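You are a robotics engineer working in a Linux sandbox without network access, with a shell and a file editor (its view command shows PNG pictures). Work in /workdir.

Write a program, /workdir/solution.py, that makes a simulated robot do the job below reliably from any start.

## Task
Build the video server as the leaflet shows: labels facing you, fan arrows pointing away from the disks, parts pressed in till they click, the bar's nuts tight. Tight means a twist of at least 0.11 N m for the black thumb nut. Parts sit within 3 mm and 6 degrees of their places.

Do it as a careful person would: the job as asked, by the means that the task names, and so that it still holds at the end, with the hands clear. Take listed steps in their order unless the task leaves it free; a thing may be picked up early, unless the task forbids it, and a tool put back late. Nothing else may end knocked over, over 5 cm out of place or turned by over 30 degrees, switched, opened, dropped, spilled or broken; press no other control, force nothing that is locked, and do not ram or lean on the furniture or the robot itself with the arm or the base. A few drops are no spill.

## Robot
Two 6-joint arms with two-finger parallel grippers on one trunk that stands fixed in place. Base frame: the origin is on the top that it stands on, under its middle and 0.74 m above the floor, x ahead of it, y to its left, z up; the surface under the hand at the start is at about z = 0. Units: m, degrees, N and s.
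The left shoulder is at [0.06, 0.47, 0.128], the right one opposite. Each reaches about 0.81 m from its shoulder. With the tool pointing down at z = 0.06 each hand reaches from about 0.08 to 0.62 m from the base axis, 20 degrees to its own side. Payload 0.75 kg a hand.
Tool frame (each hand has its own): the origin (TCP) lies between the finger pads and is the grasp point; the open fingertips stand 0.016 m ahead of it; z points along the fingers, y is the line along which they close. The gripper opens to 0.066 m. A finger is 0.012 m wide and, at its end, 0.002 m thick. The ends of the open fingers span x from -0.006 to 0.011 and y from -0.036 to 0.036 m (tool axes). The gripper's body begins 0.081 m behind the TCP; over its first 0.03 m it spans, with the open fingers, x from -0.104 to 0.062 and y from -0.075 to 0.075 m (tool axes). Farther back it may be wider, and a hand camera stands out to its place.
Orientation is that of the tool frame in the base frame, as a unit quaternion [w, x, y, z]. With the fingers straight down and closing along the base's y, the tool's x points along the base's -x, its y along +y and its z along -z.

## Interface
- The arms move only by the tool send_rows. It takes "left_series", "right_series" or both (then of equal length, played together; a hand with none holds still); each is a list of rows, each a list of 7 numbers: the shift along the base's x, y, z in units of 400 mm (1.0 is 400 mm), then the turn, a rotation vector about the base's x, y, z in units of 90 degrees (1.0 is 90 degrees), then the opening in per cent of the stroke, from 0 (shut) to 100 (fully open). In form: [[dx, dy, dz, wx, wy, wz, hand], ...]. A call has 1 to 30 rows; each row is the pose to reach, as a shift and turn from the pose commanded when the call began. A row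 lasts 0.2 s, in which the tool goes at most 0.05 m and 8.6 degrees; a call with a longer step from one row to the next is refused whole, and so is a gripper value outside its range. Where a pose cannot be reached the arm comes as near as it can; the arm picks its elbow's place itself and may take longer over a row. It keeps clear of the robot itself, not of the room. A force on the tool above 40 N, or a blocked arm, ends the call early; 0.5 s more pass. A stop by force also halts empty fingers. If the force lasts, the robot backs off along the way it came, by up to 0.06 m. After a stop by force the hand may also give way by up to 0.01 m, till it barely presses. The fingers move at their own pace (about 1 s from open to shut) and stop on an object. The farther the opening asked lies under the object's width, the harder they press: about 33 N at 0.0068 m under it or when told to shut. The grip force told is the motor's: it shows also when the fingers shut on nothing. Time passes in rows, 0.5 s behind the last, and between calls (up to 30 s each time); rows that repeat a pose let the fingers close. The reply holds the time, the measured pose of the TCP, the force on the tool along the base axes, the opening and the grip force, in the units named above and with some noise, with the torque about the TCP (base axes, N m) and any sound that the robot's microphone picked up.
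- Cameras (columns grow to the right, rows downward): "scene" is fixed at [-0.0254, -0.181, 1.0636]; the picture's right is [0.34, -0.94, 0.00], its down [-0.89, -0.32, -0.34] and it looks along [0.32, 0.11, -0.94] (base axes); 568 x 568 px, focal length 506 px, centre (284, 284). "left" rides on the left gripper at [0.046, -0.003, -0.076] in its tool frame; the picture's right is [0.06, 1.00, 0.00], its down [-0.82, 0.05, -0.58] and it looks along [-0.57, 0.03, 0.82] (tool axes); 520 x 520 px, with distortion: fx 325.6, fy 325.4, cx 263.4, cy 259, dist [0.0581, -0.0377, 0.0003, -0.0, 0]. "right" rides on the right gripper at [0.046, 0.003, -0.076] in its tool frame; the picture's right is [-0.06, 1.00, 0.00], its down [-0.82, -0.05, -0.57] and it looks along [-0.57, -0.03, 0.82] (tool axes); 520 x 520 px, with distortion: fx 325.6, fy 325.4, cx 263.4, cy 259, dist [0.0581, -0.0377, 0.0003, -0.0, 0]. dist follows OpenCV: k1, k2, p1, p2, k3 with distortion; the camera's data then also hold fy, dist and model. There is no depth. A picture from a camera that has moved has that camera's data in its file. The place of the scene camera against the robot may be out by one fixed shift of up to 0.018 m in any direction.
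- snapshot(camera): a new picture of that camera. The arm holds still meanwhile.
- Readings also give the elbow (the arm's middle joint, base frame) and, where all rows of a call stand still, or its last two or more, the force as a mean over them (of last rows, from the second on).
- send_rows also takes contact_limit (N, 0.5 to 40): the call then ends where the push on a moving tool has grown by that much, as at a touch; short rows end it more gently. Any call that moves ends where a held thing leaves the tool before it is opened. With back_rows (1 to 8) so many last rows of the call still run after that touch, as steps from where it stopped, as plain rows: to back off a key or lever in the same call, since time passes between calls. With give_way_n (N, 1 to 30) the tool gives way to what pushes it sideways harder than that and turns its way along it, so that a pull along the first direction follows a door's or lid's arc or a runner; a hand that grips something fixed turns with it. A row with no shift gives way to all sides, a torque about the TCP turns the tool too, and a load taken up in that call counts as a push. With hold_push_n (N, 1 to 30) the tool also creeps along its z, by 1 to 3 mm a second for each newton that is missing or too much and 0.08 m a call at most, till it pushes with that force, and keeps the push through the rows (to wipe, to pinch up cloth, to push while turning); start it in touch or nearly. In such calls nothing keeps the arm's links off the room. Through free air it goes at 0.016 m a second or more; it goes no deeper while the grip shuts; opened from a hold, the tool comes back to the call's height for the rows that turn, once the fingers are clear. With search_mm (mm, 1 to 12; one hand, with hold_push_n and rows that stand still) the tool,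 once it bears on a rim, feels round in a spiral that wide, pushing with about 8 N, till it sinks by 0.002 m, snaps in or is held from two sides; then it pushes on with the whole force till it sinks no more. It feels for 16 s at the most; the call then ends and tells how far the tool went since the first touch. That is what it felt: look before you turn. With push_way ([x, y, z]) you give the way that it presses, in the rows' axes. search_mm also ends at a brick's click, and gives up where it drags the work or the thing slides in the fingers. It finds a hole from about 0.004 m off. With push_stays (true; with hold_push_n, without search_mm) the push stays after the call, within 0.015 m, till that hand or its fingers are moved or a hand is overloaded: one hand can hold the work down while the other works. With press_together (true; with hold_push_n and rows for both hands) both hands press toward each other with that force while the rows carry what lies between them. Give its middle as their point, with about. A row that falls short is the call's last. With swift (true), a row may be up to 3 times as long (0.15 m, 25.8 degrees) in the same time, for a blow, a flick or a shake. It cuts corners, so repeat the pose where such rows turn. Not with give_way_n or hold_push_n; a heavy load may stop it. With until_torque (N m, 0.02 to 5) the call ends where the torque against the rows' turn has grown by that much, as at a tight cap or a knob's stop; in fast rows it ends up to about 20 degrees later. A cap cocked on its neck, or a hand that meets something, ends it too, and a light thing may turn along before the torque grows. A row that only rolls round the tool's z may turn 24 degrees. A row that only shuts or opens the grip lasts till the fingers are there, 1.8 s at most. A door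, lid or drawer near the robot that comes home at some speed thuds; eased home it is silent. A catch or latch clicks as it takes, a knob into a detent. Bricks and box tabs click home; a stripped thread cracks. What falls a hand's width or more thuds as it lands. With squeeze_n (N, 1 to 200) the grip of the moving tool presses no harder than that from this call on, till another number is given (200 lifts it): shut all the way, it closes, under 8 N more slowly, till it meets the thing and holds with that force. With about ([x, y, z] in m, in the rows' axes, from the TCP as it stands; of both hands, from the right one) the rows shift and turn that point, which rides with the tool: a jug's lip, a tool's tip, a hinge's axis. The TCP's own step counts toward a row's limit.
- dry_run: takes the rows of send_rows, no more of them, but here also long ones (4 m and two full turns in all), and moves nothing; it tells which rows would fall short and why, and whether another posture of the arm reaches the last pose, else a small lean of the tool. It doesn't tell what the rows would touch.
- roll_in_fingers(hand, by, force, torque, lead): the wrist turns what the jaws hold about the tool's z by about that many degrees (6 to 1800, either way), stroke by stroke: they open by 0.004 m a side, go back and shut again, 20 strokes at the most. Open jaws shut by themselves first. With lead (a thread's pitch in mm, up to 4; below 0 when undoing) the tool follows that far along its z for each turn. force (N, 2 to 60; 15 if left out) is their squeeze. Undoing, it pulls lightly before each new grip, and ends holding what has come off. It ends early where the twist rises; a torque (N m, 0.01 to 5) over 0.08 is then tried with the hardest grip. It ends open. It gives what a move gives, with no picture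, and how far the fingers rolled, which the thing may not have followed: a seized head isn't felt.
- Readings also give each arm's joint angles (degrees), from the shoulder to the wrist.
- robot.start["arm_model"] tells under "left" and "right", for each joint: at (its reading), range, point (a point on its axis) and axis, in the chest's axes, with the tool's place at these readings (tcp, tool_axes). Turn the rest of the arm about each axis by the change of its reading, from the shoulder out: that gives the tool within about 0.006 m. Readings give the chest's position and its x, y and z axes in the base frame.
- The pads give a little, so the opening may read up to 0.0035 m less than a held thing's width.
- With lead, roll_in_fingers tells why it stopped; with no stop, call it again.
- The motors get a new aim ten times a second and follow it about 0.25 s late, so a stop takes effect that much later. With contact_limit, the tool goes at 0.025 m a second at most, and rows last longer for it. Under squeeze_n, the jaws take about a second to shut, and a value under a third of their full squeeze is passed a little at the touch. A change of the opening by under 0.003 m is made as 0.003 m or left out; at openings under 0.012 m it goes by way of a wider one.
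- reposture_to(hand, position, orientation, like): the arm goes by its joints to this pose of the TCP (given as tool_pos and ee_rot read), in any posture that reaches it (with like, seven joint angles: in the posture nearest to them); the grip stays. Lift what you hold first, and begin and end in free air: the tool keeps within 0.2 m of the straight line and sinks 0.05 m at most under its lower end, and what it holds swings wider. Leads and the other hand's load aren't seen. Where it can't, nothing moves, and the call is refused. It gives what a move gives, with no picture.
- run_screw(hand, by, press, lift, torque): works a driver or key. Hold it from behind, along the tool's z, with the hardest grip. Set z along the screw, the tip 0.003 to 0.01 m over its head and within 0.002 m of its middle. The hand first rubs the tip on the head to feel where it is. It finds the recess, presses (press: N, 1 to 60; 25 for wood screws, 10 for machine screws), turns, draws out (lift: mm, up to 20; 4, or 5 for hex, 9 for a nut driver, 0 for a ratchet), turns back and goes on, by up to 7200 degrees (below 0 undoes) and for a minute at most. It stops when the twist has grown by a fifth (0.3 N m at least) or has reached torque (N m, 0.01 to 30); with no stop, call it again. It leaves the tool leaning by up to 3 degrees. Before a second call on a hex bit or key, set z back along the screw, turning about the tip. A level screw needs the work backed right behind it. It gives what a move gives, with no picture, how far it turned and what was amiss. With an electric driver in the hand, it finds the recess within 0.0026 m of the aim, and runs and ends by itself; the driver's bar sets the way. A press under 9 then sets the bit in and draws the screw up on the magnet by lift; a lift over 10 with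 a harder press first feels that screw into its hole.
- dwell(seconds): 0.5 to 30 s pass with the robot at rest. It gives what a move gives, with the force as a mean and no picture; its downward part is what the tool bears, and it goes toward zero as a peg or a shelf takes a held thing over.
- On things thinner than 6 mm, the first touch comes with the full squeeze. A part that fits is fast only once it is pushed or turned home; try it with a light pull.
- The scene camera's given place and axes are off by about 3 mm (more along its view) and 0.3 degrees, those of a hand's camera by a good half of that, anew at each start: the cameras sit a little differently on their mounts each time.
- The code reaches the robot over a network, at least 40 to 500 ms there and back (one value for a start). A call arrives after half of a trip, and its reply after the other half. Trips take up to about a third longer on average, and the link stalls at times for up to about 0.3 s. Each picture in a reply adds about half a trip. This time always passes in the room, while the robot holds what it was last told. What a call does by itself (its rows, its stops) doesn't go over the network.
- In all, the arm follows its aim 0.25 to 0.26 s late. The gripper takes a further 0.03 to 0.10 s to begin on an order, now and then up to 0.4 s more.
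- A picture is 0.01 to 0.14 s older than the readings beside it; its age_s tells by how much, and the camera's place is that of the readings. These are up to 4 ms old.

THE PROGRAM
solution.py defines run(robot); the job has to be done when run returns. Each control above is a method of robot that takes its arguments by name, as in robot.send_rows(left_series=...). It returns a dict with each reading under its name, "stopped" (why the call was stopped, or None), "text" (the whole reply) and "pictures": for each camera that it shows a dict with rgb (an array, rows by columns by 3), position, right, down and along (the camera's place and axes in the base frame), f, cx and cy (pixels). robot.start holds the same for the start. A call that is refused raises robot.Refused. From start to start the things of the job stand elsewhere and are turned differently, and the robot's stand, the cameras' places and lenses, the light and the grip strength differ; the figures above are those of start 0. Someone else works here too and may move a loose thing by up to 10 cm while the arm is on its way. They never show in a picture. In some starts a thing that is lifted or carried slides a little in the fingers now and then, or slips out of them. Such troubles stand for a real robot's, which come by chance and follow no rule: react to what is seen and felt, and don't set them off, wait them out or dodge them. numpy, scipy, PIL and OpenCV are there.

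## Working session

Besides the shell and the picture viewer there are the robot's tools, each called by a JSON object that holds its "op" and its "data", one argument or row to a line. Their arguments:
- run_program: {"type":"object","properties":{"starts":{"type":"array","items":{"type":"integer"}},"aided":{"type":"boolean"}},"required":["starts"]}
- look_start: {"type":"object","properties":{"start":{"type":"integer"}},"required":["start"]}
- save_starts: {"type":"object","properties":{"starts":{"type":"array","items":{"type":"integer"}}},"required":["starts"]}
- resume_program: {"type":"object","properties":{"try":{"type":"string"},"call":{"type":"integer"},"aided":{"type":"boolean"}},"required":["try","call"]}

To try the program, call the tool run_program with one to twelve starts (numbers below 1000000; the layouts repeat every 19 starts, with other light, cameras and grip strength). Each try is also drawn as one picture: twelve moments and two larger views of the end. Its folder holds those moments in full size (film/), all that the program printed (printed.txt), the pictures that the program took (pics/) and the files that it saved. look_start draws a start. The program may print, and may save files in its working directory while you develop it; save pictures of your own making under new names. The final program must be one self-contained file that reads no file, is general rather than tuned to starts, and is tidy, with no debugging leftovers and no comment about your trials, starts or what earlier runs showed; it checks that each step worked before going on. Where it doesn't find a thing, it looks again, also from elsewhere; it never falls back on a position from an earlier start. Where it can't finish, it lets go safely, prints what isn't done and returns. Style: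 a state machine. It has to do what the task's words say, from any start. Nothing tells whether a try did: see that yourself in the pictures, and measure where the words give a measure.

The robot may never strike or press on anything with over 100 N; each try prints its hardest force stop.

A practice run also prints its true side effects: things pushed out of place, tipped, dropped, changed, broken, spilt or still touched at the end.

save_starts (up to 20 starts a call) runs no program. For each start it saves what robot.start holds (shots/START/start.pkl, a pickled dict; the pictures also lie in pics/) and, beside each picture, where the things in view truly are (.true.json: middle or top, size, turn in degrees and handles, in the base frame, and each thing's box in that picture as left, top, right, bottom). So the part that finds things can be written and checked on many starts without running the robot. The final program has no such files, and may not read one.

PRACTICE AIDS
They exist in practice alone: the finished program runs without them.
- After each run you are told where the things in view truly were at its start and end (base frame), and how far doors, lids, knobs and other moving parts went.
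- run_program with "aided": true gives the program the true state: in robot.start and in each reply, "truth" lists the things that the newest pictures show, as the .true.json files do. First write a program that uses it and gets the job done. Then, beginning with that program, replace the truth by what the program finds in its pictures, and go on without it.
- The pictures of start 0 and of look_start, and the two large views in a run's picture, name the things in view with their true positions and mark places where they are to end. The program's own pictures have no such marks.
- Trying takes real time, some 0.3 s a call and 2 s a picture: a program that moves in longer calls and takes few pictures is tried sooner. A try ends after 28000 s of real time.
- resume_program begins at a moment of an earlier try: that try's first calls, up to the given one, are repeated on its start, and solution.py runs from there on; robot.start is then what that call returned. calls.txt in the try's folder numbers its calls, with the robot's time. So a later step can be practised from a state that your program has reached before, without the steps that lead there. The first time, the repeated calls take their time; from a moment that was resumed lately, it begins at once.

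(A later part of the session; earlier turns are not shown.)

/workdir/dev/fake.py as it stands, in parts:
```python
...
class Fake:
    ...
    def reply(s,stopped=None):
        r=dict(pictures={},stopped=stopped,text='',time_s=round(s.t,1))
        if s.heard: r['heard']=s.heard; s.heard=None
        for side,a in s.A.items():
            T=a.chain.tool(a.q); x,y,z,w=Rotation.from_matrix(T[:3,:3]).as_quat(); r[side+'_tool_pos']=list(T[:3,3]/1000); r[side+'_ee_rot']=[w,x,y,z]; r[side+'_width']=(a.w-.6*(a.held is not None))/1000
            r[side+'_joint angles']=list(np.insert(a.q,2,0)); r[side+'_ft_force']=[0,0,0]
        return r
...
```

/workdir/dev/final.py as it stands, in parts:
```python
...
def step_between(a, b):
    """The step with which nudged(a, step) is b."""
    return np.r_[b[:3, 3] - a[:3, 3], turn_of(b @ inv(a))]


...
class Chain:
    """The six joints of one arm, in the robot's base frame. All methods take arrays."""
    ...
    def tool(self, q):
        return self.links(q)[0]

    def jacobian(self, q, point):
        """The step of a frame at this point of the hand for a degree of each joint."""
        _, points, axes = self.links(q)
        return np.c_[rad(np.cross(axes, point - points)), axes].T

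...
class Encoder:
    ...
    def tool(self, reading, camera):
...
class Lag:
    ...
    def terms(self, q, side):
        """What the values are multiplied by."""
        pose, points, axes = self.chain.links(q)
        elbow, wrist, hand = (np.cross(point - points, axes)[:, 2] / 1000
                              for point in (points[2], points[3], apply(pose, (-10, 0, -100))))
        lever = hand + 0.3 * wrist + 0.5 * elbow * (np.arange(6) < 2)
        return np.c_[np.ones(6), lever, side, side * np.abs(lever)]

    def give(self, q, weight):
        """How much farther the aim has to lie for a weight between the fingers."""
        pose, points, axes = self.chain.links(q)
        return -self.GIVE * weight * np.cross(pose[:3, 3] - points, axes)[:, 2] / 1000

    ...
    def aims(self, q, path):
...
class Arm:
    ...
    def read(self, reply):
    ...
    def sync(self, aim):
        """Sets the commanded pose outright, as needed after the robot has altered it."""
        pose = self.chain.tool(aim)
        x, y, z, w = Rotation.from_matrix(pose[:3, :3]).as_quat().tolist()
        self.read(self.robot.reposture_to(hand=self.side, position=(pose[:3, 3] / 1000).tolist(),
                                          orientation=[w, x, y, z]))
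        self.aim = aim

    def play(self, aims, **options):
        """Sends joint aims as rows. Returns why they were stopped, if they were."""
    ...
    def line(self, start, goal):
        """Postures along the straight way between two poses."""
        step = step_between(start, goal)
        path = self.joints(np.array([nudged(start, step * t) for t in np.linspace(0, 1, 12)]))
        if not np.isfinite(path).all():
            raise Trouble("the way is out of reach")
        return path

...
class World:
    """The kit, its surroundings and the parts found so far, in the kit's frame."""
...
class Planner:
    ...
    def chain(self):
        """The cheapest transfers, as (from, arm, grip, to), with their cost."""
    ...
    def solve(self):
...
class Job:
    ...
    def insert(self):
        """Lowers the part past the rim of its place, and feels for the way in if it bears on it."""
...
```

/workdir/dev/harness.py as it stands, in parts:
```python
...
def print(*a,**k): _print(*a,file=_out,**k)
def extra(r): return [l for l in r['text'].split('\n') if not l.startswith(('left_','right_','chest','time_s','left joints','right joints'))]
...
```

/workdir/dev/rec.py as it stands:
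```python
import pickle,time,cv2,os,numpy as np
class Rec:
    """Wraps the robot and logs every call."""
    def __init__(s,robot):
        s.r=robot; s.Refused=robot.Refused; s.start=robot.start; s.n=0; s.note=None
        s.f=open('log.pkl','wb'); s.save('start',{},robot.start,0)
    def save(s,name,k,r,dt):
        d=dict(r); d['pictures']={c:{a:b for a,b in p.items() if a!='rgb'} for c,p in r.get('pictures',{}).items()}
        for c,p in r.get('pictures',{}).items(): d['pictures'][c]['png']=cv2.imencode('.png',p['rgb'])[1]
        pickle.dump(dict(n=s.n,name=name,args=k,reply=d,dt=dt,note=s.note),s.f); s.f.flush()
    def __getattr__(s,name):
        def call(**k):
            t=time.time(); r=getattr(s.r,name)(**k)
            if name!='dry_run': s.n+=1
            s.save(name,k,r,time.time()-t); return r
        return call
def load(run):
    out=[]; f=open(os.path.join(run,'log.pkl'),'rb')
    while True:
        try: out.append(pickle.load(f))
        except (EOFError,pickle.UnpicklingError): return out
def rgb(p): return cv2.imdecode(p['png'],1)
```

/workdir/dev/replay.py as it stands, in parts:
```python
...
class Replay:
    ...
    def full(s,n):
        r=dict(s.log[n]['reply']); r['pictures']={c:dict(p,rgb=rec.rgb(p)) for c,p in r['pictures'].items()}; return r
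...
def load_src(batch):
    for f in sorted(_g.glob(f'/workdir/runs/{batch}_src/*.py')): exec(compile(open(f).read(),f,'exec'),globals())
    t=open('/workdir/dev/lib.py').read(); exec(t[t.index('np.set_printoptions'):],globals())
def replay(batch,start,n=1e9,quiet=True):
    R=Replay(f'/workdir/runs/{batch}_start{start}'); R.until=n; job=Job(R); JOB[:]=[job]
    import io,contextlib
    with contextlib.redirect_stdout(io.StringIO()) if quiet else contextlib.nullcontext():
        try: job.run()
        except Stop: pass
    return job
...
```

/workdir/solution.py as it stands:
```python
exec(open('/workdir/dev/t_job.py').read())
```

```bash
cd /workdir; cat > /tmp/t_settle.py <<'E'
import sys,pickle
exec(open('/workdir/dev/replay.py').read())
batch,start=sys.argv[1],int(sys.argv[2]); load_src(batch)
OUT=[]; _f=Arm.follow; ctx=[None]
def follow(self,legs,free=True,settle=2,**k):
    q0,aim0,side0=self.q.copy(),None if self.aim is None else self.aim.copy(),self.lag.side.copy(); goal=legs[-1][0][-1]
    e=dict(n=self.robot.n+1,side=self.side,q0=q0,aim0=aim0,side0=side0,goal=goal,free=free,settle=settle,ctx=ctx[0],trim=k.get('trim',0),load=self.load and self.load.kind.name,values=self.lag.values.copy(),weight=self.lag.weight)
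    try: return _f(self,legs,free,settle,**k)
    finally:
        e.update(q=self.q.copy(),aim=None if self.aim is None else self.aim.copy(),side1=self.lag.side.copy(),miss=step_between(self.chain.tool(goal),self.chain.tool(self.q)),terms=self.lag.terms(self.q,self.lag.side),give=self.lag.give(self.q,self.lag.weight),J=self.chain.jacobian(self.q,self.chain.tool(self.q)[:3,3]),n1=self.robot.n); OUT.append(e)
Arm.follow=follow
_s=Arm.settle_at; cnt=[0]
def settle_at(self,*a,**k):
    cnt[0]+=1; ctx[0]=cnt[0]
    try: return _s(self,*a,**k)
    finally: ctx[0]=None
Arm.settle_at=settle_at
replay(batch,start); pickle.dump(OUT,open('/tmp/settle_%s_%d.pkl'%(batch,start),'wb'))
E
(for s in 24 25; do python /tmp/t_settle.py 013 $s; done; for s in 1 4; do python /tmp/t_settle.py 012 $s; done) & (for s in 27 28; do python /tmp/t_settle.py 013 $s; done; python /tmp/t_settle.py 012 3); wait
cat > /tmp/t5.py <<'E'
import pickle,numpy as np,sys
f=lambda v:' '.join('%5.2f'%x for x in v)
for name,a,b in (('013_25',172,178),('013_27',152,157),('013_27',207,212)):
  for e in pickle.load(open('/tmp/settle_%s.pkl'%name,'rb')):
    if a-1<=e['n']<=b: print(e['n'],'want',f((e['goal']-e['q0'])[[0,1,2,4]]),'| got',f((e['q']-e['q0'])[[0,1,2,4]]),'| lag',f((e['aim']-e['q'])[[0,1,2,4]]),'| side',f(e['side1'][[0,1,2,4]]),'| miss',f(e['miss'][:3]))
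  print()
E
python /tmp/t5.py
```

```text
171 want 23.64 22.06 -41.27 19.27 | got 23.62 21.95 -41.24 18.71 | lag  0.07 -0.15 -0.93  0.36 | side  1.00  1.00 -1.00 -1.00 | miss  1.41  1.27  0.81
173 want  0.11  0.63  0.85 -0.74 | got  0.21  0.56  1.34 -1.15 | lag -0.04 -0.15 -0.64  0.21 | side  1.00  1.00  1.00 -1.00 | miss -0.52 -0.66 -1.72
174 want -0.10  0.10 -0.43  0.33 | got  0.01  0.23 -0.29  0.05 | lag -0.22 -0.27 -1.13  0.48 | side -0.45  1.00 -1.00  1.00 | miss -0.22  0.44 -1.72
175 want -0.11 -0.12 -0.15  0.28 | got  0.02  0.03 -0.73  0.81 | lag -0.38 -1.81 -0.52 -0.16 | side -1.00 -0.72 -1.00  1.00 | miss  0.08  1.14  1.68
176 want -0.13 -0.15  0.58 -0.52 | got -0.03 -0.00 -0.04  0.04 | lag -0.43 -2.13  0.35 -0.65 | side -1.00 -1.00  1.00 -1.00 | miss  0.28  1.04  1.88
177 want -0.11 -0.15  0.62 -0.56 | got -0.39 -0.32  0.96 -1.16 | lag -0.10 -1.91 -0.14  0.05 | side -1.00 -1.00  1.00 -1.00 | miss  1.38 -0.56 -0.42
178 want  0.28  0.74  0.69 -1.00 | got  0.14  0.06  0.44 -0.79 | lag  0.19  0.47  0.08 -0.38 | side  1.00  1.00  1.00 -1.00 | miss  1.84 -0.14  6.99

151 want 20.40 24.10 -45.48 22.45 | got 20.47 24.32 -45.72 22.69 | lag -0.08 -0.42 -0.64 -0.42 | side  1.00  1.00 -1.00 -1.00 | miss -0.21  0.28 -0.71
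153 want -0.08  0.27  1.11 -1.50 | got -0.04  0.22  1.57 -1.88 | lag -0.27 -0.14 -0.60  0.15 | side -0.16  1.00  1.00 -1.00 | miss -1.55 -0.18 -1.84
154 want -0.04  0.08 -0.41  0.30 | got -0.16  0.13 -0.09  0.09 | lag -0.24 -0.19 -1.20  0.36 | side -0.77  1.00 -1.00  1.00 | miss -0.15 -1.08 -2.04
155 want  0.12 -0.05 -0.33  0.21 | got -0.07 -0.03 -0.53  0.31 | lag  0.13 -0.80 -0.94  0.18 | side  0.92  0.31 -1.00  1.00 | miss  1.05  0.12  0.86
156 want  0.19 -0.02  0.20 -0.10 | got  0.20 -0.00  0.01 -0.04 | lag  0.06 -0.98 -0.08 -0.13 | side  1.00  0.09  1.00 -0.40 | miss  0.75  0.42  0.86
157 want -0.01  0.64  1.10 -1.62 | got -0.10  0.29  0.73 -1.35 | lag  0.01  0.15  0.10 -0.42 | side  0.79  1.00  1.00 -1.00 | miss  0.63  1.29  4.76

206 want  0.59  0.82 -6.00  8.31 | got  0.83  1.65 -5.72  8.22 | lag -0.08 -1.10 -1.13  0.27 | side  1.00  1.00 -1.00  1.00 | miss -3.62 -0.00 -8.42
208 want -0.48 -0.20  0.22 -0.92 | got -0.44 -0.02  0.36 -0.45 | lag -0.26 -2.11 -0.36 -0.55 | side -1.00 -1.00  1.00 -1.00 | miss -1.70 -1.95 -2.27
209 want -0.03 -0.15 -0.09 -0.55 | got -0.11 -0.36 -0.03 -0.80 | lag -0.18 -1.81 -0.74 -0.24 | side -1.00 -1.00 -0.34 -1.00 | miss  0.60  0.56  1.43
210 want  0.07  0.20 -0.06  0.25 | got  0.02  0.34 -0.32  0.36 | lag -0.03 -0.41 -0.68  0.01 | side  0.01  1.00 -1.00  1.00 | miss  0.90  0.36  0.13
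211 want  0.05 -0.14  0.26 -0.11 | got -0.03 -0.16  0.29 -0.16 | lag  0.14 -1.84 -0.26 -0.07 | side  0.75 -0.93  1.00 -0.56 | miss  0.40 -0.24  0.03
212 want  0.08  0.67  0.88 -1.51 | got -0.03  0.27  0.67 -1.28 | lag  0.17  0.12 -0.01 -0.42 | side  1.00  1.00  1.00 -1.00 | miss  1.17  0.13  4.42
```

```bash
cd /workdir; cat > /tmp/t6.py <<'E'
import pickle,numpy as np,glob,cv2
R={f:pickle.load(open(f,'rb')) for f in sorted(glob.glob('/tmp/settle_01*.pkl'))}
im=np.full((900,1300,3),255,np.uint8); P={}
for f,D in R.items():
  for side in('left','right'):
    E=[e for e in D if e['side']==side and e['free'] and e['aim'] is not None and e['settle']]
    for j in (0,1,2,4):
        big=[e for e in E if abs(e['q'][j]-e['q0'][j])>1 and abs(e['side1'][j])==1]
        if len(big)<12: continue
        A=np.array([e['terms'][j] for e in big]); y=np.array([e['aim'][j]-e['q'][j]-e['give'][j] for e in big])
        c=np.linalg.solve(A.T@A+np.eye(4)*.01,A.T@y+.01*big[-1]['values'][j])
        for e in E:
            lever=e['terms'][j][1]; band=c[2]+c[3]*abs(lever); lag=e['aim'][j]-e['q'][j]-e['give'][j]-c[0]-c[1]*lever; dq=e['q'][j]-e['q0'][j]
            s=np.sign(e['side1'][j]); rev=e['side0'][j]*s<0.9
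            P.setdefault(j,[]).append((dq*s,lag*s,band,rev))
for k,j in enumerate((0,1,2,4)):
    x0,y0=30+(k%2)*650,20+(k//2)*450; p=np.array(P[j]); X=lambda d:int(x0+60+np.sign(d)*120*np.arcsinh(abs(d)/.4)*.8); Y=lambda l:int(y0+210-l*250)
    for d in(0,.2,.5,1,2,5,20): cv2.line(im,(X(d),y0),(X(d),y0+400),(220,220,220)); cv2.putText(im,str(d),(X(d),y0+415),0,.4,0)
    for l in(-.6,-.4,-.2,0,.2,.4,.6): cv2.line(im,(x0,Y(l)),(x0+600,Y(l)),(220,220,220)); cv2.putText(im,str(l),(x0-25,Y(l)),0,.4,0)
    for d,l,b,r in p: cv2.circle(im,(X(d),Y(l-b)),2,(0,0,255) if r else (255,0,0),-1)
    cv2.putText(im,'joint %d band %.2f'%(j+1,p[:,2].mean()),(x0+300,y0+15),0,.6,0)
cv2.imwrite('v/a.png',im)
E
python /tmp/t6.py
```

```text
(no output)
```

View /workdir/v/a.png

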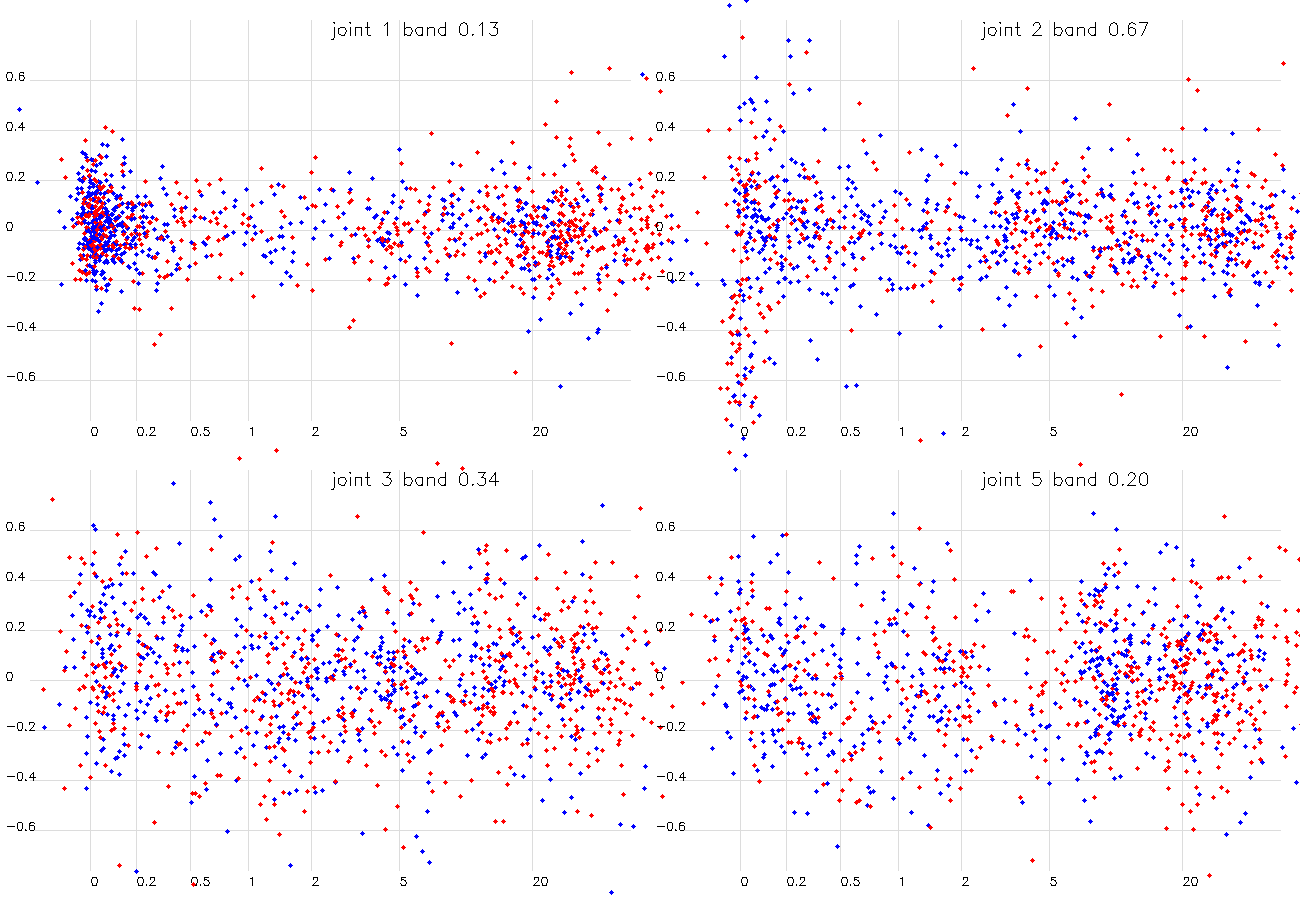

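```bash
cd /workdir; cat dev/t_lag.py | head -30; cat > /tmp/t7.py <<'E'
import pickle,numpy as np,glob
np.set_printoptions(precision=2,suppress=True,linewidth=150)
R={f:pickle.load(open(f,'rb')) for f in sorted(glob.glob('/tmp/settle_01*.pkl'))}
Q=[];C=[];AC=[]
for f,D in R.items():
  for side in('left','right'):
    E=[e for e in D if e['side']==side and e['free'] and e['aim'] is not None and e['settle']]
    if len(E)<30: continue
    res=np.zeros((len(E),6))
    for j in range(6):
        big=np.array([abs(e['q'][j]-e['q0'][j])>.5 and abs(e['side1'][j])==1 for e in E])
        A=np.array([e['terms'][j] for e in E]); y=np.array([e['aim'][j]-e['q'][j]-e['give'][j] for e in E])
        c=np.linalg.solve(A[big].T@A[big]+np.eye(4)*.01,A[big].T@y[big]+.01*E[-1]['values'][j]); res[:,j]=np.where(big,y-A@c,np.nan)
    for k,(e,r) in enumerate(zip(E,res)):
        if np.isfinite(r).all(): Q.append(r); C.append(e['J']@r)
        if k and E[k-1]['n1']>=e['n']-3: AC.append(np.r_[res[k-1],r])
Q,C,AC=map(np.array,(Q,C,AC)); ok=np.abs(C[:,:3]).max(1)<5
print(len(Q),'joint sd',Q[ok].std(0)); print(np.corrcoef(Q[ok].T)); print('cart sd',C[ok].std(0)); print(np.corrcoef(C[ok].T))
for j in range(6):
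    m=np.isfinite(AC[:,j])&np.isfinite(AC[:,6+j]); print('auto',j,m.sum(),np.corrcoef(AC[m,j],AC[m,6+j])[0,1].round(2),end='; ')
E
python /tmp/t7.py
```

```text
exec(open('/workdir/dev/harness.py').read())
SURVEY={'right':[(130,-120),(130,30),(-200,-30),(-200,-250),(-60,-290),(-50,-420),(120,-420),(260,-330),(90,-260)],
        'left':[(130,120),(260,280),(130,330),(20,290),(-110,330),(-200,200)]}
@guarded
def run(robot):
    w=World(); arms={s:Arm(robot,s,w) for s in ('left','right')}; out={}
    arms['left'].travel(Arm.HOME)
    for s in ('right','left'):
        a=arms[s]; t=time.process_time(); V=[a.find_kit()]; print(s,'kit',V[0].fit.share,a.calibration.values,'cpu %.2f'%(time.process_time()-t))
        for x,y in SURVEY[s]:
            t=time.process_time()
            try: q=a.vantage(np.array([x,y,10.]),290); a.travel(q)
            except Trouble as e: print(x,y,e); continue
            v=a.look(); V.append(v)
            print(x,y,'q',a.q,'miss',a.q-q,'share %.2f n %d'%(v.fit.share,v.fit.count),v.fit.step,'t',a.reply['time_s'],'cpu %.2f'%(time.process_time()-t))
        f=a.find_fingers(V); print('fingers',f.share,f.step,a.calibration.values)
        a.travel(Arm.HOME)
        out[s]=dict(cal=a.calibration.values,base=a.calibration.base,cov=a.calibration.covariance,mount=a.mount,first_base=a.calibration.first_base,
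                    views=[dict(pose=v.pose,q=v.q,png=cv2.imencode('.png',v.rgb)[1],f=v.focal,c=v.centre,lens=v.lens,share=v.fit.share,cam=a.calibration.camera(v.q)) for v in V])
    pickle.dump(out,open('survey.pkl','wb'))
    rng=np.random.default_rng(int(robot.start['left_tool_pos'][0]*1e4))
    for s,a in arms.items():
        sg=a.chain.sign
        for k in range(9):
            while True:
                T=shift(rng.uniform(-200,150),-sg*rng.uniform(-80,400),rng.uniform(150,190))@rz(rng.uniform(-180,180))@turn(np.r_[rng.normal(size=2)*rng.choice([1,1,20]),0])@ry(180)
                q=a.joints(np.array([T,shift(z=-30)@T]))
                if (a.slack(q)>3).all() and a.clear(q,w.relief()).all(): break
            try:
                a.travel(q[0]); a.snap()
424 joint sd [0.14 0.16 0.23 0.19 0.22 0.23]
[[ 1.   -0.11  0.   -0.39  0.02  0.59]
 [-0.11  1.   -0.64  0.06  0.38  0.  ]
 [ 0.   -0.64  1.    0.05 -0.71 -0.16]
 [-0.39  0.06  0.05  1.   -0.04 -0.57]
 [ 0.02  0.38 -0.71 -0.04  1.    0.13]
 [ 0.59  0.   -0.16 -0.57  0.13  1.  ]]
cart sd [0.69 0.69 0.89 0.17 0.17 0.15]
[[ 1.    0.04  0.07  0.02 -0.26 -0.02]
 [ 0.04  1.    0.01  0.21  0.06  0.12]
 [ 0.07  0.01  1.   -0.05 -0.26 -0.06]
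 [ 0.02  0.21 -0.05  1.    0.02  0.01]
 [-0.26  0.06 -0.26  0.02  1.    0.03]
 [-0.02  0.12 -0.06  0.01  0.03  1.  ]]
auto 0 275 0.02; auto 1 500 0.2; auto 2 544 0.23; auto 3 360 0.18; auto 4 545 0.23; auto 5 431 0.25; 
```

```bash
cd /workdir; cat > dev/t_noise.py <<'E'
exec(open('/workdir/dev/harness.py').read())
@guarded
def run(robot):
    w=World(); a=Arm(robot,'right',w); rng=np.random.default_rng(1); out=[]
    q0=np.array([52,25,80,0,75,-40.]); a.sync(a.lag.aim(q0)); 
    for k in range(130):
        method='ABCDE'[k%5]
        goal=q0+rng.uniform(.5,1.2,6)*(-1)**(k//1%2)*np.array([.6,1,1,1,1,1])*(1 if k%4<2 or True else 1)
        aim=a.lag.aims(a.q,[goal])[-1]; before=a.q.copy(); t=a.reply['time_s']
        if method=='A': a.play([aim]*3)
        if method=='B': a.sync(aim)
        if method=='C': a.play([aim]*3,contact_limit=40)
        if method=='D': a.play([aim]*3); first=a.q.copy(); a.play([aim]*3)
        if method=='E': a.play([aim]*10)
        out.append(dict(m=method,q0=before,aim=aim,q=a.q.copy(),side=a.lag.side.copy(),first=first if method=='D' else None,dt=a.reply['time_s']-t,text=extra(a.reply),stopped=a.reply['stopped']))
    pickle.dump(out,open('noise.pkl','wb'))
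E
echo "exec(open('/workdir/dev/t_noise.py').read())" > solution.py
```

```text
(no output)
```

{"op": "run_program", "data": {
  "starts": [27]
}}

```text
start 27: the program ran to its end; ended at 331 s after 157 calls; force stops 0; side effects: none; picture: runs/014_start27/film.png
truly, at the start (base frame, m): disk clamp bar middle [0.345, 0.235, 0.02], turned -90.0 degrees; heat sink middle [0.463, -0.208, 0.022], turned -111.0 degrees; red disk drive middle [0.33, 0.335, 0.046], turned -90.0 degrees; yellow disk drive middle [0.42, 0.335, 0.046], turned -90.0 degrees; green disk drive middle [0.285, 0.335, 0.046], turned -90.0 degrees; blue disk drive middle [0.375, 0.335, 0.046], turned -90.0 degrees; black thumb nut middle [0.499, 0.178, 0.014], turned 93.0 degrees; case fan middle [0.28, -0.175, 0.038], turned -90.0 degrees; black thumb nut middle [0.629, 0.241, 0.006], turned 6.0 degrees; case fan middle [0.223, -0.343, 0.021], turned -124.0 degrees; memory module middle [0.28, -0.275, 0.023], turned -90.0 degrees; memory module middle [0.322, -0.275, 0.023], turned -90.0 degrees; camera power card middle [0.367, -0.28, 0.034], turned -90.0 degrees; power module middle [0.32, -0.379, 0.013], turned 7.0 degrees; video server chassis middle [0.335, 0.033, 0.058], turned -90.0 degrees; video server kit board middle [0.355, 0.03, 0.017], turned -90.0 degrees
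truly, at the end (base frame, m): disk clamp bar middle [0.345, 0.235, 0.02], turned -90.0 degrees; heat sink middle [0.463, -0.208, 0.022], turned -111.0 degrees; red disk drive middle [0.33, 0.335, 0.046], turned -90.0 degrees; yellow disk drive middle [0.42, 0.335, 0.046], turned -90.0 degrees; green disk drive middle [0.285, 0.335, 0.046], turned -90.0 degrees; blue disk drive middle [0.375, 0.335, 0.046], turned -90.0 degrees; black thumb nut middle [0.499, 0.178, 0.014], turned 93.0 degrees; case fan middle [0.28, -0.175, 0.038], turned -90.0 degrees; black thumb nut middle [0.629, 0.241, 0.006], turned 6.0 degrees; case fan middle [0.223, -0.343, 0.021], turned -124.0 degrees; memory module middle [0.28, -0.275, 0.023], turned -90.0 degrees; memory module middle [0.322, -0.275, 0.023], turned -90.0 degrees; camera power card middle [0.367, -0.28, 0.034], turned -90.0 degrees; power module middle [0.32, -0.379, 0.013], turned 7.0 degrees; video server kit board middle [0.355, 0.03, 0.017], turned -90.0 degrees; video server chassis middle [0.335, 0.033, 0.058], turned -90.0 degrees
```

```bash
cd /workdir; cat > /tmp/t8.py <<'E'
import sys; sys.path.insert(0,'/workdir/dev')
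exec(open('/workdir/dev/lib.py').read())
import pickle
D=pickle.load(open(sys.argv[1]+'/noise.pkl','rb')); ch=Chain('right')
for m in sorted({d['m'] for d in D}):
    E=[d for d in D if d['m']==m]; L=np.array([d['aim']-d['q'] for d in E]); S=np.array([d['side'][1] for d in E]); r=L.copy()
    for s in(-1,1): r[S==s]-=L[S==s].mean(0)
    C=np.array([ch.jacobian(d['q'],ch.tool(d['q'])[:3,3])@x for d,x in zip(E,r)])
    print(m,len(E),'dt %.1f'%np.mean([d['dt'] for d in E]),'centre',(L[S==1].mean(0)+L[S==-1].mean(0))/2,'band',(L[S==1].mean(0)-L[S==-1].mean(0))/2,'cart sd',C.std(0,ddof=2))
    if E[0].get('first') is not None: print('  second call moves',np.array([step_between(ch.tool(d['first']),ch.tool(d['q'])) for d in E]).std(0))
print([d['text'] for d in D[:5]])
E
python /tmp/t8.py runs/014_start27
```

```text
A 26 dt 1.7 centre [-0.02 -1.13 -0.38  0.01 -0.07 -0.03] band [0.05 0.71 0.34 0.11 0.18 0.18] cart sd [1.33 1.11 1.03 0.14 0.12 0.11]
B 26 dt 1.3 centre [-0.01 -1.02 -0.49  0.05  0.01 -0.02] band [0.05 0.83 0.35 0.2  0.26 0.2 ] cart sd [0.2  0.26 0.25 0.1  0.11 0.11]
C 26 dt 3.3 centre [-0.03 -1.03 -0.57  0.04  0.03  0.01] band [0.08 0.73 0.29 0.1  0.1  0.04] cart sd [0.82 1.01 1.01 0.18 0.16 0.14]
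D 26 dt 3.3 centre [-0.04 -1.03 -0.44  0.03  0.01 -0.02] band [0.06 0.71 0.25 0.14 0.16 0.19] cart sd [1.12 1.11 0.88 0.13 0.13 0.13]
  second call moves [0.3  0.23 0.62 0.1  0.1  0.06]
E 26 dt 3.1 centre [-0.05 -1.02 -0.43  0.03 -0.04 -0.05] band [0.02 0.74 0.28 0.13 0.1  0.09] cart sd [1.27 1.26 1.2  0.16 0.17 0.16]
[[], [], [], [], []]
```

```bash
cd /workdir; python - <<'E'
import sys,glob,re,collections; sys.path.insert(0,'dev')
import rec
C=collections.defaultdict(list)
for run in sorted(glob.glob('runs/01[23]_start*')):
    L=rec.load(run); plans=[(int(m[1]),m[2]) for m in re.finditer(r'^ *(\d+) .* plan +(\w+ \w+)',open(run+'/out.txt').read(),re.M)]
    for e in L[1:]:
        k=[p for n,p in plans if n<=e['n']]; a=e['args']; r=e['reply']
        if not k: continue
        k=re.sub('.* disk','disk',k[-1]); snap='snap' in (r.get('heard') or '')
        if 'search_mm' in a: C[k].append('S%d%s'%(a['hold_push_n'],'+' if snap else ('s' if r['stopped'] else '-')))
        elif 'hold_push_n' in a: C[k].append('P%s'%('+' if snap else '-'))
        elif snap: C[k].append('r+')
for k,v in C.items(): print(k,dict(collections.Counter(v)))
E
cat dev/fake.py | head -120
```

```text
push pin {'P+': 2, 'S8+': 4, 'r+': 9, 'S8s': 1}
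memory module {'S8s': 2, 'P+': 5, 'r+': 4, 'P-': 17, 'S28-': 16}
camera power {'r+': 4, 'S8s': 1, 'P-': 2, 'S30-': 2}
power module {'r+': 4}
case fan {'r+': 6, 'S8s': 1, 'P+': 2}
disk {'r+': 13, 'S8s': 4, 'P-': 3, 'S30-': 3, 'S8-': 1, 'P+': 2, 'S8+': 1}
thumb nut {'S8s': 1}
"""A crude stand-in for the robot (kinematics, lag, grasping, rendered pictures), to catch plain bugs."""
import pickle,json,glob,time
KINDS={k.name:k for k,_ in STEPS}
def true_things(start):
    T=[]
    for f in glob.glob(f'/workdir/shots/{start%19}/pics/*.true.json'):
        for t in json.load(open(f))['things']:
            c=np.array(t['centre'])*1e3
            if not any(n==t['name'] and norm(c-d)<3 for n,d,*_ in T): T.append((t['name'],c,t.get('yaw'),t.get('tilt')))
    o=[c for n,c,*_ in T if n=='disk clamp bar'][0]-[10,205,20]; o[2]=0
    return o,[(n,c-o,y,t) for n,c,y,t in T]
def true_world(s,rng,fill=True):
    w=World(); w.unsurveyed=[]; o,T=true_things(s); w.stand.pose=shift(-o[0],-o[1],0)
    try: w.leaflet.pose=pickle.load(open(f'/tmp/leaflet{s%19}.pkl','rb'))
    except Exception: w.leaflet.pose=shift(215,10,0)
    for n,c,y,t in T:
        k=KINDS.get(n.replace(' drive','').replace('black ',''))
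        if k is None: continue
        if k.racks and k is not PUSH_PIN:
            r=min(k.racks,key=lambda r:norm(r[:3,3]-c)); w.parts.append(Part(k,r@k.twins[rng.integers(len(k.twins))],w.tray)); continue
        if k is PUSH_PIN: A=rz(y+180*rng.integers(2))@upright(X)
        elif t<45: A=rz(y+90)@(rx(180) if k is POWER_MODULE and rng.random()<.5 else np.eye(4))
        elif k is CASE_FAN: A=rz(y)@upright(-Y)@ry(90*rng.integers(4))
        else: A=rz(y+90+180*rng.integers(2))@upright(X)
        w.parts.append(Part(k,w.settled(k,placed(A,c))))
    if fill:
        for k,n in (collections.Counter(k for k,_ in STEPS)-collections.Counter(p.kind for p in w.parts)).items():
            for _ in range(n):
                while True:
                    if k.racks and k is not PUSH_PIN:
                        P=k.racks[rng.integers(len(k.racks))]
                        if all(norm(P[:3,3]-p.pose[:3,3])>20 for p in w.parts): w.parts.append(Part(k,P.copy(),w.tray)); break
                        continue
                    c=np.array([rng.uniform(100,170),rng.uniform(-350,-170) if k is not THUMB_NUT else rng.uniform(170,350),0])
                    if w.relief().height(c[0:1],c[1:2],5)[0]<=18: w.parts.append(Part(k,w.settled(k,placed(rz(rng.uniform(0,360))@upright(X if k is PUSH_PIN else -Y if k is CASE_FAN else Z),c)))); break
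    return w
class Fake:
    class Refused(Exception): pass
    def __init__(s,start=0,log=print):
        s.rng=rng=np.random.default_rng(start); s.log=log
        s.start=pickle.load(open(f'/workdir/shots/{start%19}/start.pkl','rb')); s.t=0; s.world=true_world(start,rng); s.base=s.world.stand.pose; s.cpu=0
        s.A={}
        for side in ('left','right'):
            w,x,y,z=s.start[side+'_ee_rot']; T=shift(*1000*np.array(s.start[side+'_tool_pos'])); T[:3,:3]=Rotation.from_quat([x,y,z,w]).as_matrix()
            a=s.A[side]=type('A',(),{})(); a.chain=Chain(side); a.q=a.chain.joints(T); a.lag=Lag(a.chain); a.cmd=a.chain.tool(a.lag.aim(a.q)); a.mount=inv(T)@camera_pose(s.start['pictures'][side]); a.w=66.
            a.off=rng.normal(size=6)*1.3; a.held=None; a.side=side
        s.quiet=0; s.turned={}; s.done=set(); s.heard=None
    def true(s,a): return s.base@a.chain.tool(a.q+a.off)
    def reply(s,stopped=None):
        r=dict(pictures={},stopped=stopped,text='',time_s=round(s.t,1))
        if s.heard: r['heard']=s.heard; s.heard=None
        for side,a in s.A.items():
            T=a.chain.tool(a.q); x,y,z,w=Rotation.from_matrix(T[:3,:3]).as_quat(); r[side+'_tool_pos']=list(T[:3,3]/1000); r[side+'_ee_rot']=[w,x,y,z]; r[side+'_width']=(a.w-.6*(a.held is not None))/1000
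            r[side+'_joint angles']=list(np.insert(a.q,2,0)); r[side+'_ft_force']=[0,0,0]
        return r
    def seat_of(s,p):
        for i,(k,seat) in enumerate(STEPS):
            if k is p.kind and norm(seat[:2,3]-p.pose[:2,3])<4 and p.pose[2,3]<seat[2,3]+k.fitting.entry+1: return i,seat
        for r in p.kind.racks:
            if norm(r[:2,3]-p.pose[:2,3])<4 and p.pose[2,3]<r[2,3]+p.kind.fitting.entry+1: return None,r
        return None,None
    def go(s,a,cmd,extra=0):
        aim=a.chain.joints(cmd); assert np.isfinite(aim).all(),'unreachable'
        if ((aim<a.chain.LOW-1.5)|(aim>a.chain.HIGH+1.5)).any(): s.log('   FAKE: joint limit',a.side,aim.round())
        a.cmd=cmd; a.lag.weight=a.held.kind.weight if a.held else 0
        mid=2*aim-a.lag.aim(aim); mid=aim-(a.lag.aim(mid)-mid); band=np.abs(a.lag.aim(mid,np.ones(6))-a.lag.aim(mid))*(1+.15*s.rng.normal(size=6))
        q0=a.q; a.q=np.clip(a.q,mid-band,mid+band); p=a.held
        if p:
            if p.kind is THUMB_NUT and p in s.turned:
                s.turned[p]+=(a.q[5]-q0[5])*a.chain.sign; p.pose=placed(p.pose,np.r_[p.pose[:2,3],110-4.7*min(s.turned[p]/2100,1)]); return
            i,seat=s.seat_of(p); old=p.pose; p.pose=s.true(a)@a.rel
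            if seat is not None and old[2,3]<seat[2,3]+1.5 and p.pose[2,3]<seat[2,3]+.5:
                deep=seat[2,3]-p.pose[2,3]; a.q=q0; p.pose=old
                if i is not None and p.kind.fitting.force and deep*1.5+extra>.6*p.kind.fitting.force and i not in s.done: s.heard='snap'; s.done.add(i)
                return
            i,seat=s.seat_of(p)
            depth=(seat[2,3]+p.kind.fitting.end*(i is not None)-p.pose[2,3]) if seat is not None else (s.world.floor(apply(p.pose,p.kind.skin))-apply(p.pose,p.kind.skin)[:,2]).max()
            if depth>0:
                a.q=a.chain.joints(shift(z=depth)@a.chain.tool(a.q)); p.pose=s.true(a)@a.rel
                if i is not None and p.kind is THUMB_NUT: s.turned[p]=0; s.log('   FAKE: nut on stud, off',(p.pose[:2,3]-seat[:2,3]).round(1)); p.pose=placed(np.eye(4),np.r_[seat[:2,3],110]); s.done.add(i)
                if i is not None and p.kind.fitting.force and depth*1.5+extra>.6*p.kind.fitting.force and i not in s.done: s.heard='snap'; s.done.add(i)
        if s.rng.random()<.5:
            R=s.world.relief(*([p] if p else [])); pts,_=hand_skin(round(a.w)); g=R.above(s.true(a)[None],pts)[0]
            if g<-1 and s.t>s.quiet and not (a.w<30 and abs(s.true(a)[2,3]-100)<15): s.quiet=s.t+5; s.log('   FAKE: hand in something by %.1f at'%-g,s.true(a)[:3,3].round())
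    def fingers(s,a,want):
        T=s.true(a)
        if a.held and want>a.w+.5:
            p=a.held; a.held=None; i,seat=s.seat_of(p)
            if p in s.turned: pass
            elif seat is not None:
                best=min((seat@t for t in p.kind.alike),key=lambda P:gap_between(P,p.pose)[1]); g=gap_between(best,p.pose)
                s.log('   FAKE: %s let go %s off %.1f mm %.1f deg'%(p.kind.name,'in seat' if i is not None else 'in rack',*g),'' if i is None or i in s.done or not p.kind.fitting.force else 'NOT CLICKED'); p.pose=best if g[1]<20 else p.pose
                if i is not None: s.done.add(i)
            else:
                P=s.world.settled(p.kind,p.pose); s.log('   FAKE: %s put down, moves %.1f mm %.1f deg'%(p.kind.name,*gap_between(P,p.pose))); p.pose=P
        if not a.held and want<a.w:
            for p in s.world.parts:
                l=apply(inv(T)@p.pose,skin(p.shape.solids,2)) if norm(p.pose[:3,3]-T[:3,3])<110 else np.zeros((0,3))
                l=l[(np.abs(l[:,0]-3.8)<5+.3*(16-l[:,2]))&(l[:,2]<16)&(l[:,2]>0)&(np.abs(l[:,1])<a.w/2+2)]
                if len(l) and np.ptp(l[:,1])>want:
                    a.w=min(np.ptp(l[:,1]),a.w); a.held=p; a.rel=shift(y=-(l[:,1].max()+l[:,1].min())/2)@inv(T)@p.pose; break
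        if not a.held: a.w=want
    def send_rows(s,**k):
        t0=time.process_time(); stopped=None
        for side,a in s.A.items():
            rows=k.get(side+'_series')
            if not rows: continue
            assert len(rows)<=30 and all(0<=r[6]<=100 for r in rows); json.dumps(k)
            P=[a.cmd]+[nudged(a.cmd,np.array(r[:6])*np.repeat([400,90],3)) for r in rows]
            for u,v in zip(P,P[1:]): g=gap_between(u,v); assert g[0]<50 and g[1]<(24 if g[0]<1e-6 else 8.6),g
            for r,T in zip(rows,P[1:]):
                s.go(a,T); s.fingers(a,r[6]*.66); s.t+=.2
                if 'until_torque' in k and a.held and s.turned.get(a.held,0)>2100 and T is not P[1]: stopped='the torque grew'; a.cmd=a.chain.tool(a.q); break
            if 'hold_push_n' in k:
                for _ in range(30):
                    z=s.true(a)[2,3]; s.go(a,shift(z=-1.5)@a.cmd,k['hold_push_n'])
                    if s.true(a)[2,3]>z-.1 and _>3: break
                s.t+=2
            s.t+=.6
        s.cpu+=time.process_time()-t0; return s.reply(stopped)
```

```bash
cd /workdir; for r in 013_start25 013_start28 012_start1 012_start3; do echo $r; awk '/plan +(red|yellow|green|blue|case)/{k=$7} /plan/{if($7!~/red|yellow|green|blue|case/)k=""} k!=""&&/insert|press|Trouble|sank|moved/{print k,$0}' runs/$r/out.txt | grep -v "      ?" | sed 's/cpu  0\../ /; s/  */ /g; s/clicked//; s/stopped in row//' | cut -c1-110 | awk '/sank|Trouble|moved|press.*False/{if(p)print p; print; p=""; n=1; next} n{print; n=0; next} {p=$0}'; done
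```

```text
013_start25
013_start28
red 337 594.6 l press height 0.3 miss [-0.4 0.3 -0. 0.2 -0. 0.2]  True F [1.7, -0.5, 24.7]
yellow !  3 (left hand): it sank and bears again, or is held from two sides; the comm | snap | []
yellow 355 632.5 l insert height 1.2 miss [ 0. -0. 0. -0. -0. -0.]  True F [2.1, -2.3, 0.1]
012_start1
green 307 538.1 l press height 1.0 miss [-0.2 -0.2 -0. 0.1 0.1 0.1]  True F [0.5, 0.4, 22.9]
blue moved chassis [ 3. 2. -0.1 0. -0. -1.4]
blue !  3 (left hand): it sank and bears again, or is held from two sides; the comm | None | []
blue 323 571.5 l insert height 19.9 miss [-0.6 -3.4 0.2 -1.6 -1. 0.3]  False F [-7.4, 8.5, 17.8]
blue 326 593.2 l press height 13.3 miss [ 0.4 -5.2 0.1 -0.4 1.1 -0.1]  False F [-6.8, 8.2, 4.9]
blue Trouble in press: the blue disk does not click
blue moved chassis [-3.3 -1.2 -0.1 0. 0. 1.1]
blue 336 608.2 l insert height 1.0 miss [-0.2 -0.3 -0. -0.1 0.5 0.1]  False F [1.5, 0.5, 2.9]
012_start3
case 354 610.5 r press height -1.5 miss [ 0.2 1. -0. 0. 0.2 -0.1]  True F [-4.8, -4.3, 14.4]
case !  3 (right hand): it sank and bears again, or is held from two sides; the com | None | []
case 386 665.8 r insert height 1.1 miss [-0. 0. -0. -0.1 -0.1 0.2]  False F [-1.9, 0.1, 5.8]
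green 442 755.0 l press height 1.1 miss [ 0. 0. -0. 0.1 -0. 0.1]  True F [-0.6, -0.2, 25.5]
blue moved chassis [ 2.6 2.2 -0.1 0. -0. -1.6]
blue !  3 (left hand): it sank and bears again, or is held from two sides; the comm | None | []
blue 459 787.1 l insert height 17.7 miss [-0. -6. 0.2 -1.6 -1.2 -0.7]  False F [-4.6, 3.7, 20.5]
blue 462 807.8 l press height 13.1 miss [ 0.6 -8.2 -0.2 1.5 1.6 1. ]  False F [9.3, -2.2, 13.8]
blue Trouble in press: the blue disk does not click
blue moved chassis [ 3.1 -1.9 -0.1 0. 0. 1.3]
blue 473 836.4 l insert height 31.1 miss [ 6.2 2.5 -0. -1.1 0.7 -0.9]  False F [0.0, 0.4, 14.0]
blue Trouble in insert: the blue disk does not go in
blue moved chassis [-5.1 -1.4 -0. 0. -0. 0.4]
blue 483 849.4 l insert height 1.7 miss [ 0.6 -0.1 -0. -0.2 -0. 0. ]  False F [1.0, -0.6, 4.7]
blue moved chassis [ 1.1 3.5 0. -0. 0. -2.1]
blue !  3 (left hand): it sank and bears again, or is held from two sides; the comm | None | []
blue 502 882.7 l insert height 18.9 miss [-1.5 -5.4 0.2 -1.4 -1.2 -0.6]  False F [0.9, -2.4, 24.9]
blue 505 903.4 l press height 12.8 miss [-3.1 -7.5 -0.4 1.9 1.6 4.2]  False F [-3.1, 6.0, 10.7]
blue Trouble in press: the blue disk does not click
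blue moved chassis [ 1.7 0. 0. -0. 0. 0.6]
blue moved chassis [ 2.8 -2.8 0. -0. -0. 1.7]
blue !  3 (left hand): it sank and bears again, or is held from two sides; the comm | None | []
blue 516 928.7 l insert height 2.2 miss [ 0.3 0. -0. -0.2 -0. 0.2]  False F [5.0, -2.7, 6.0]
```

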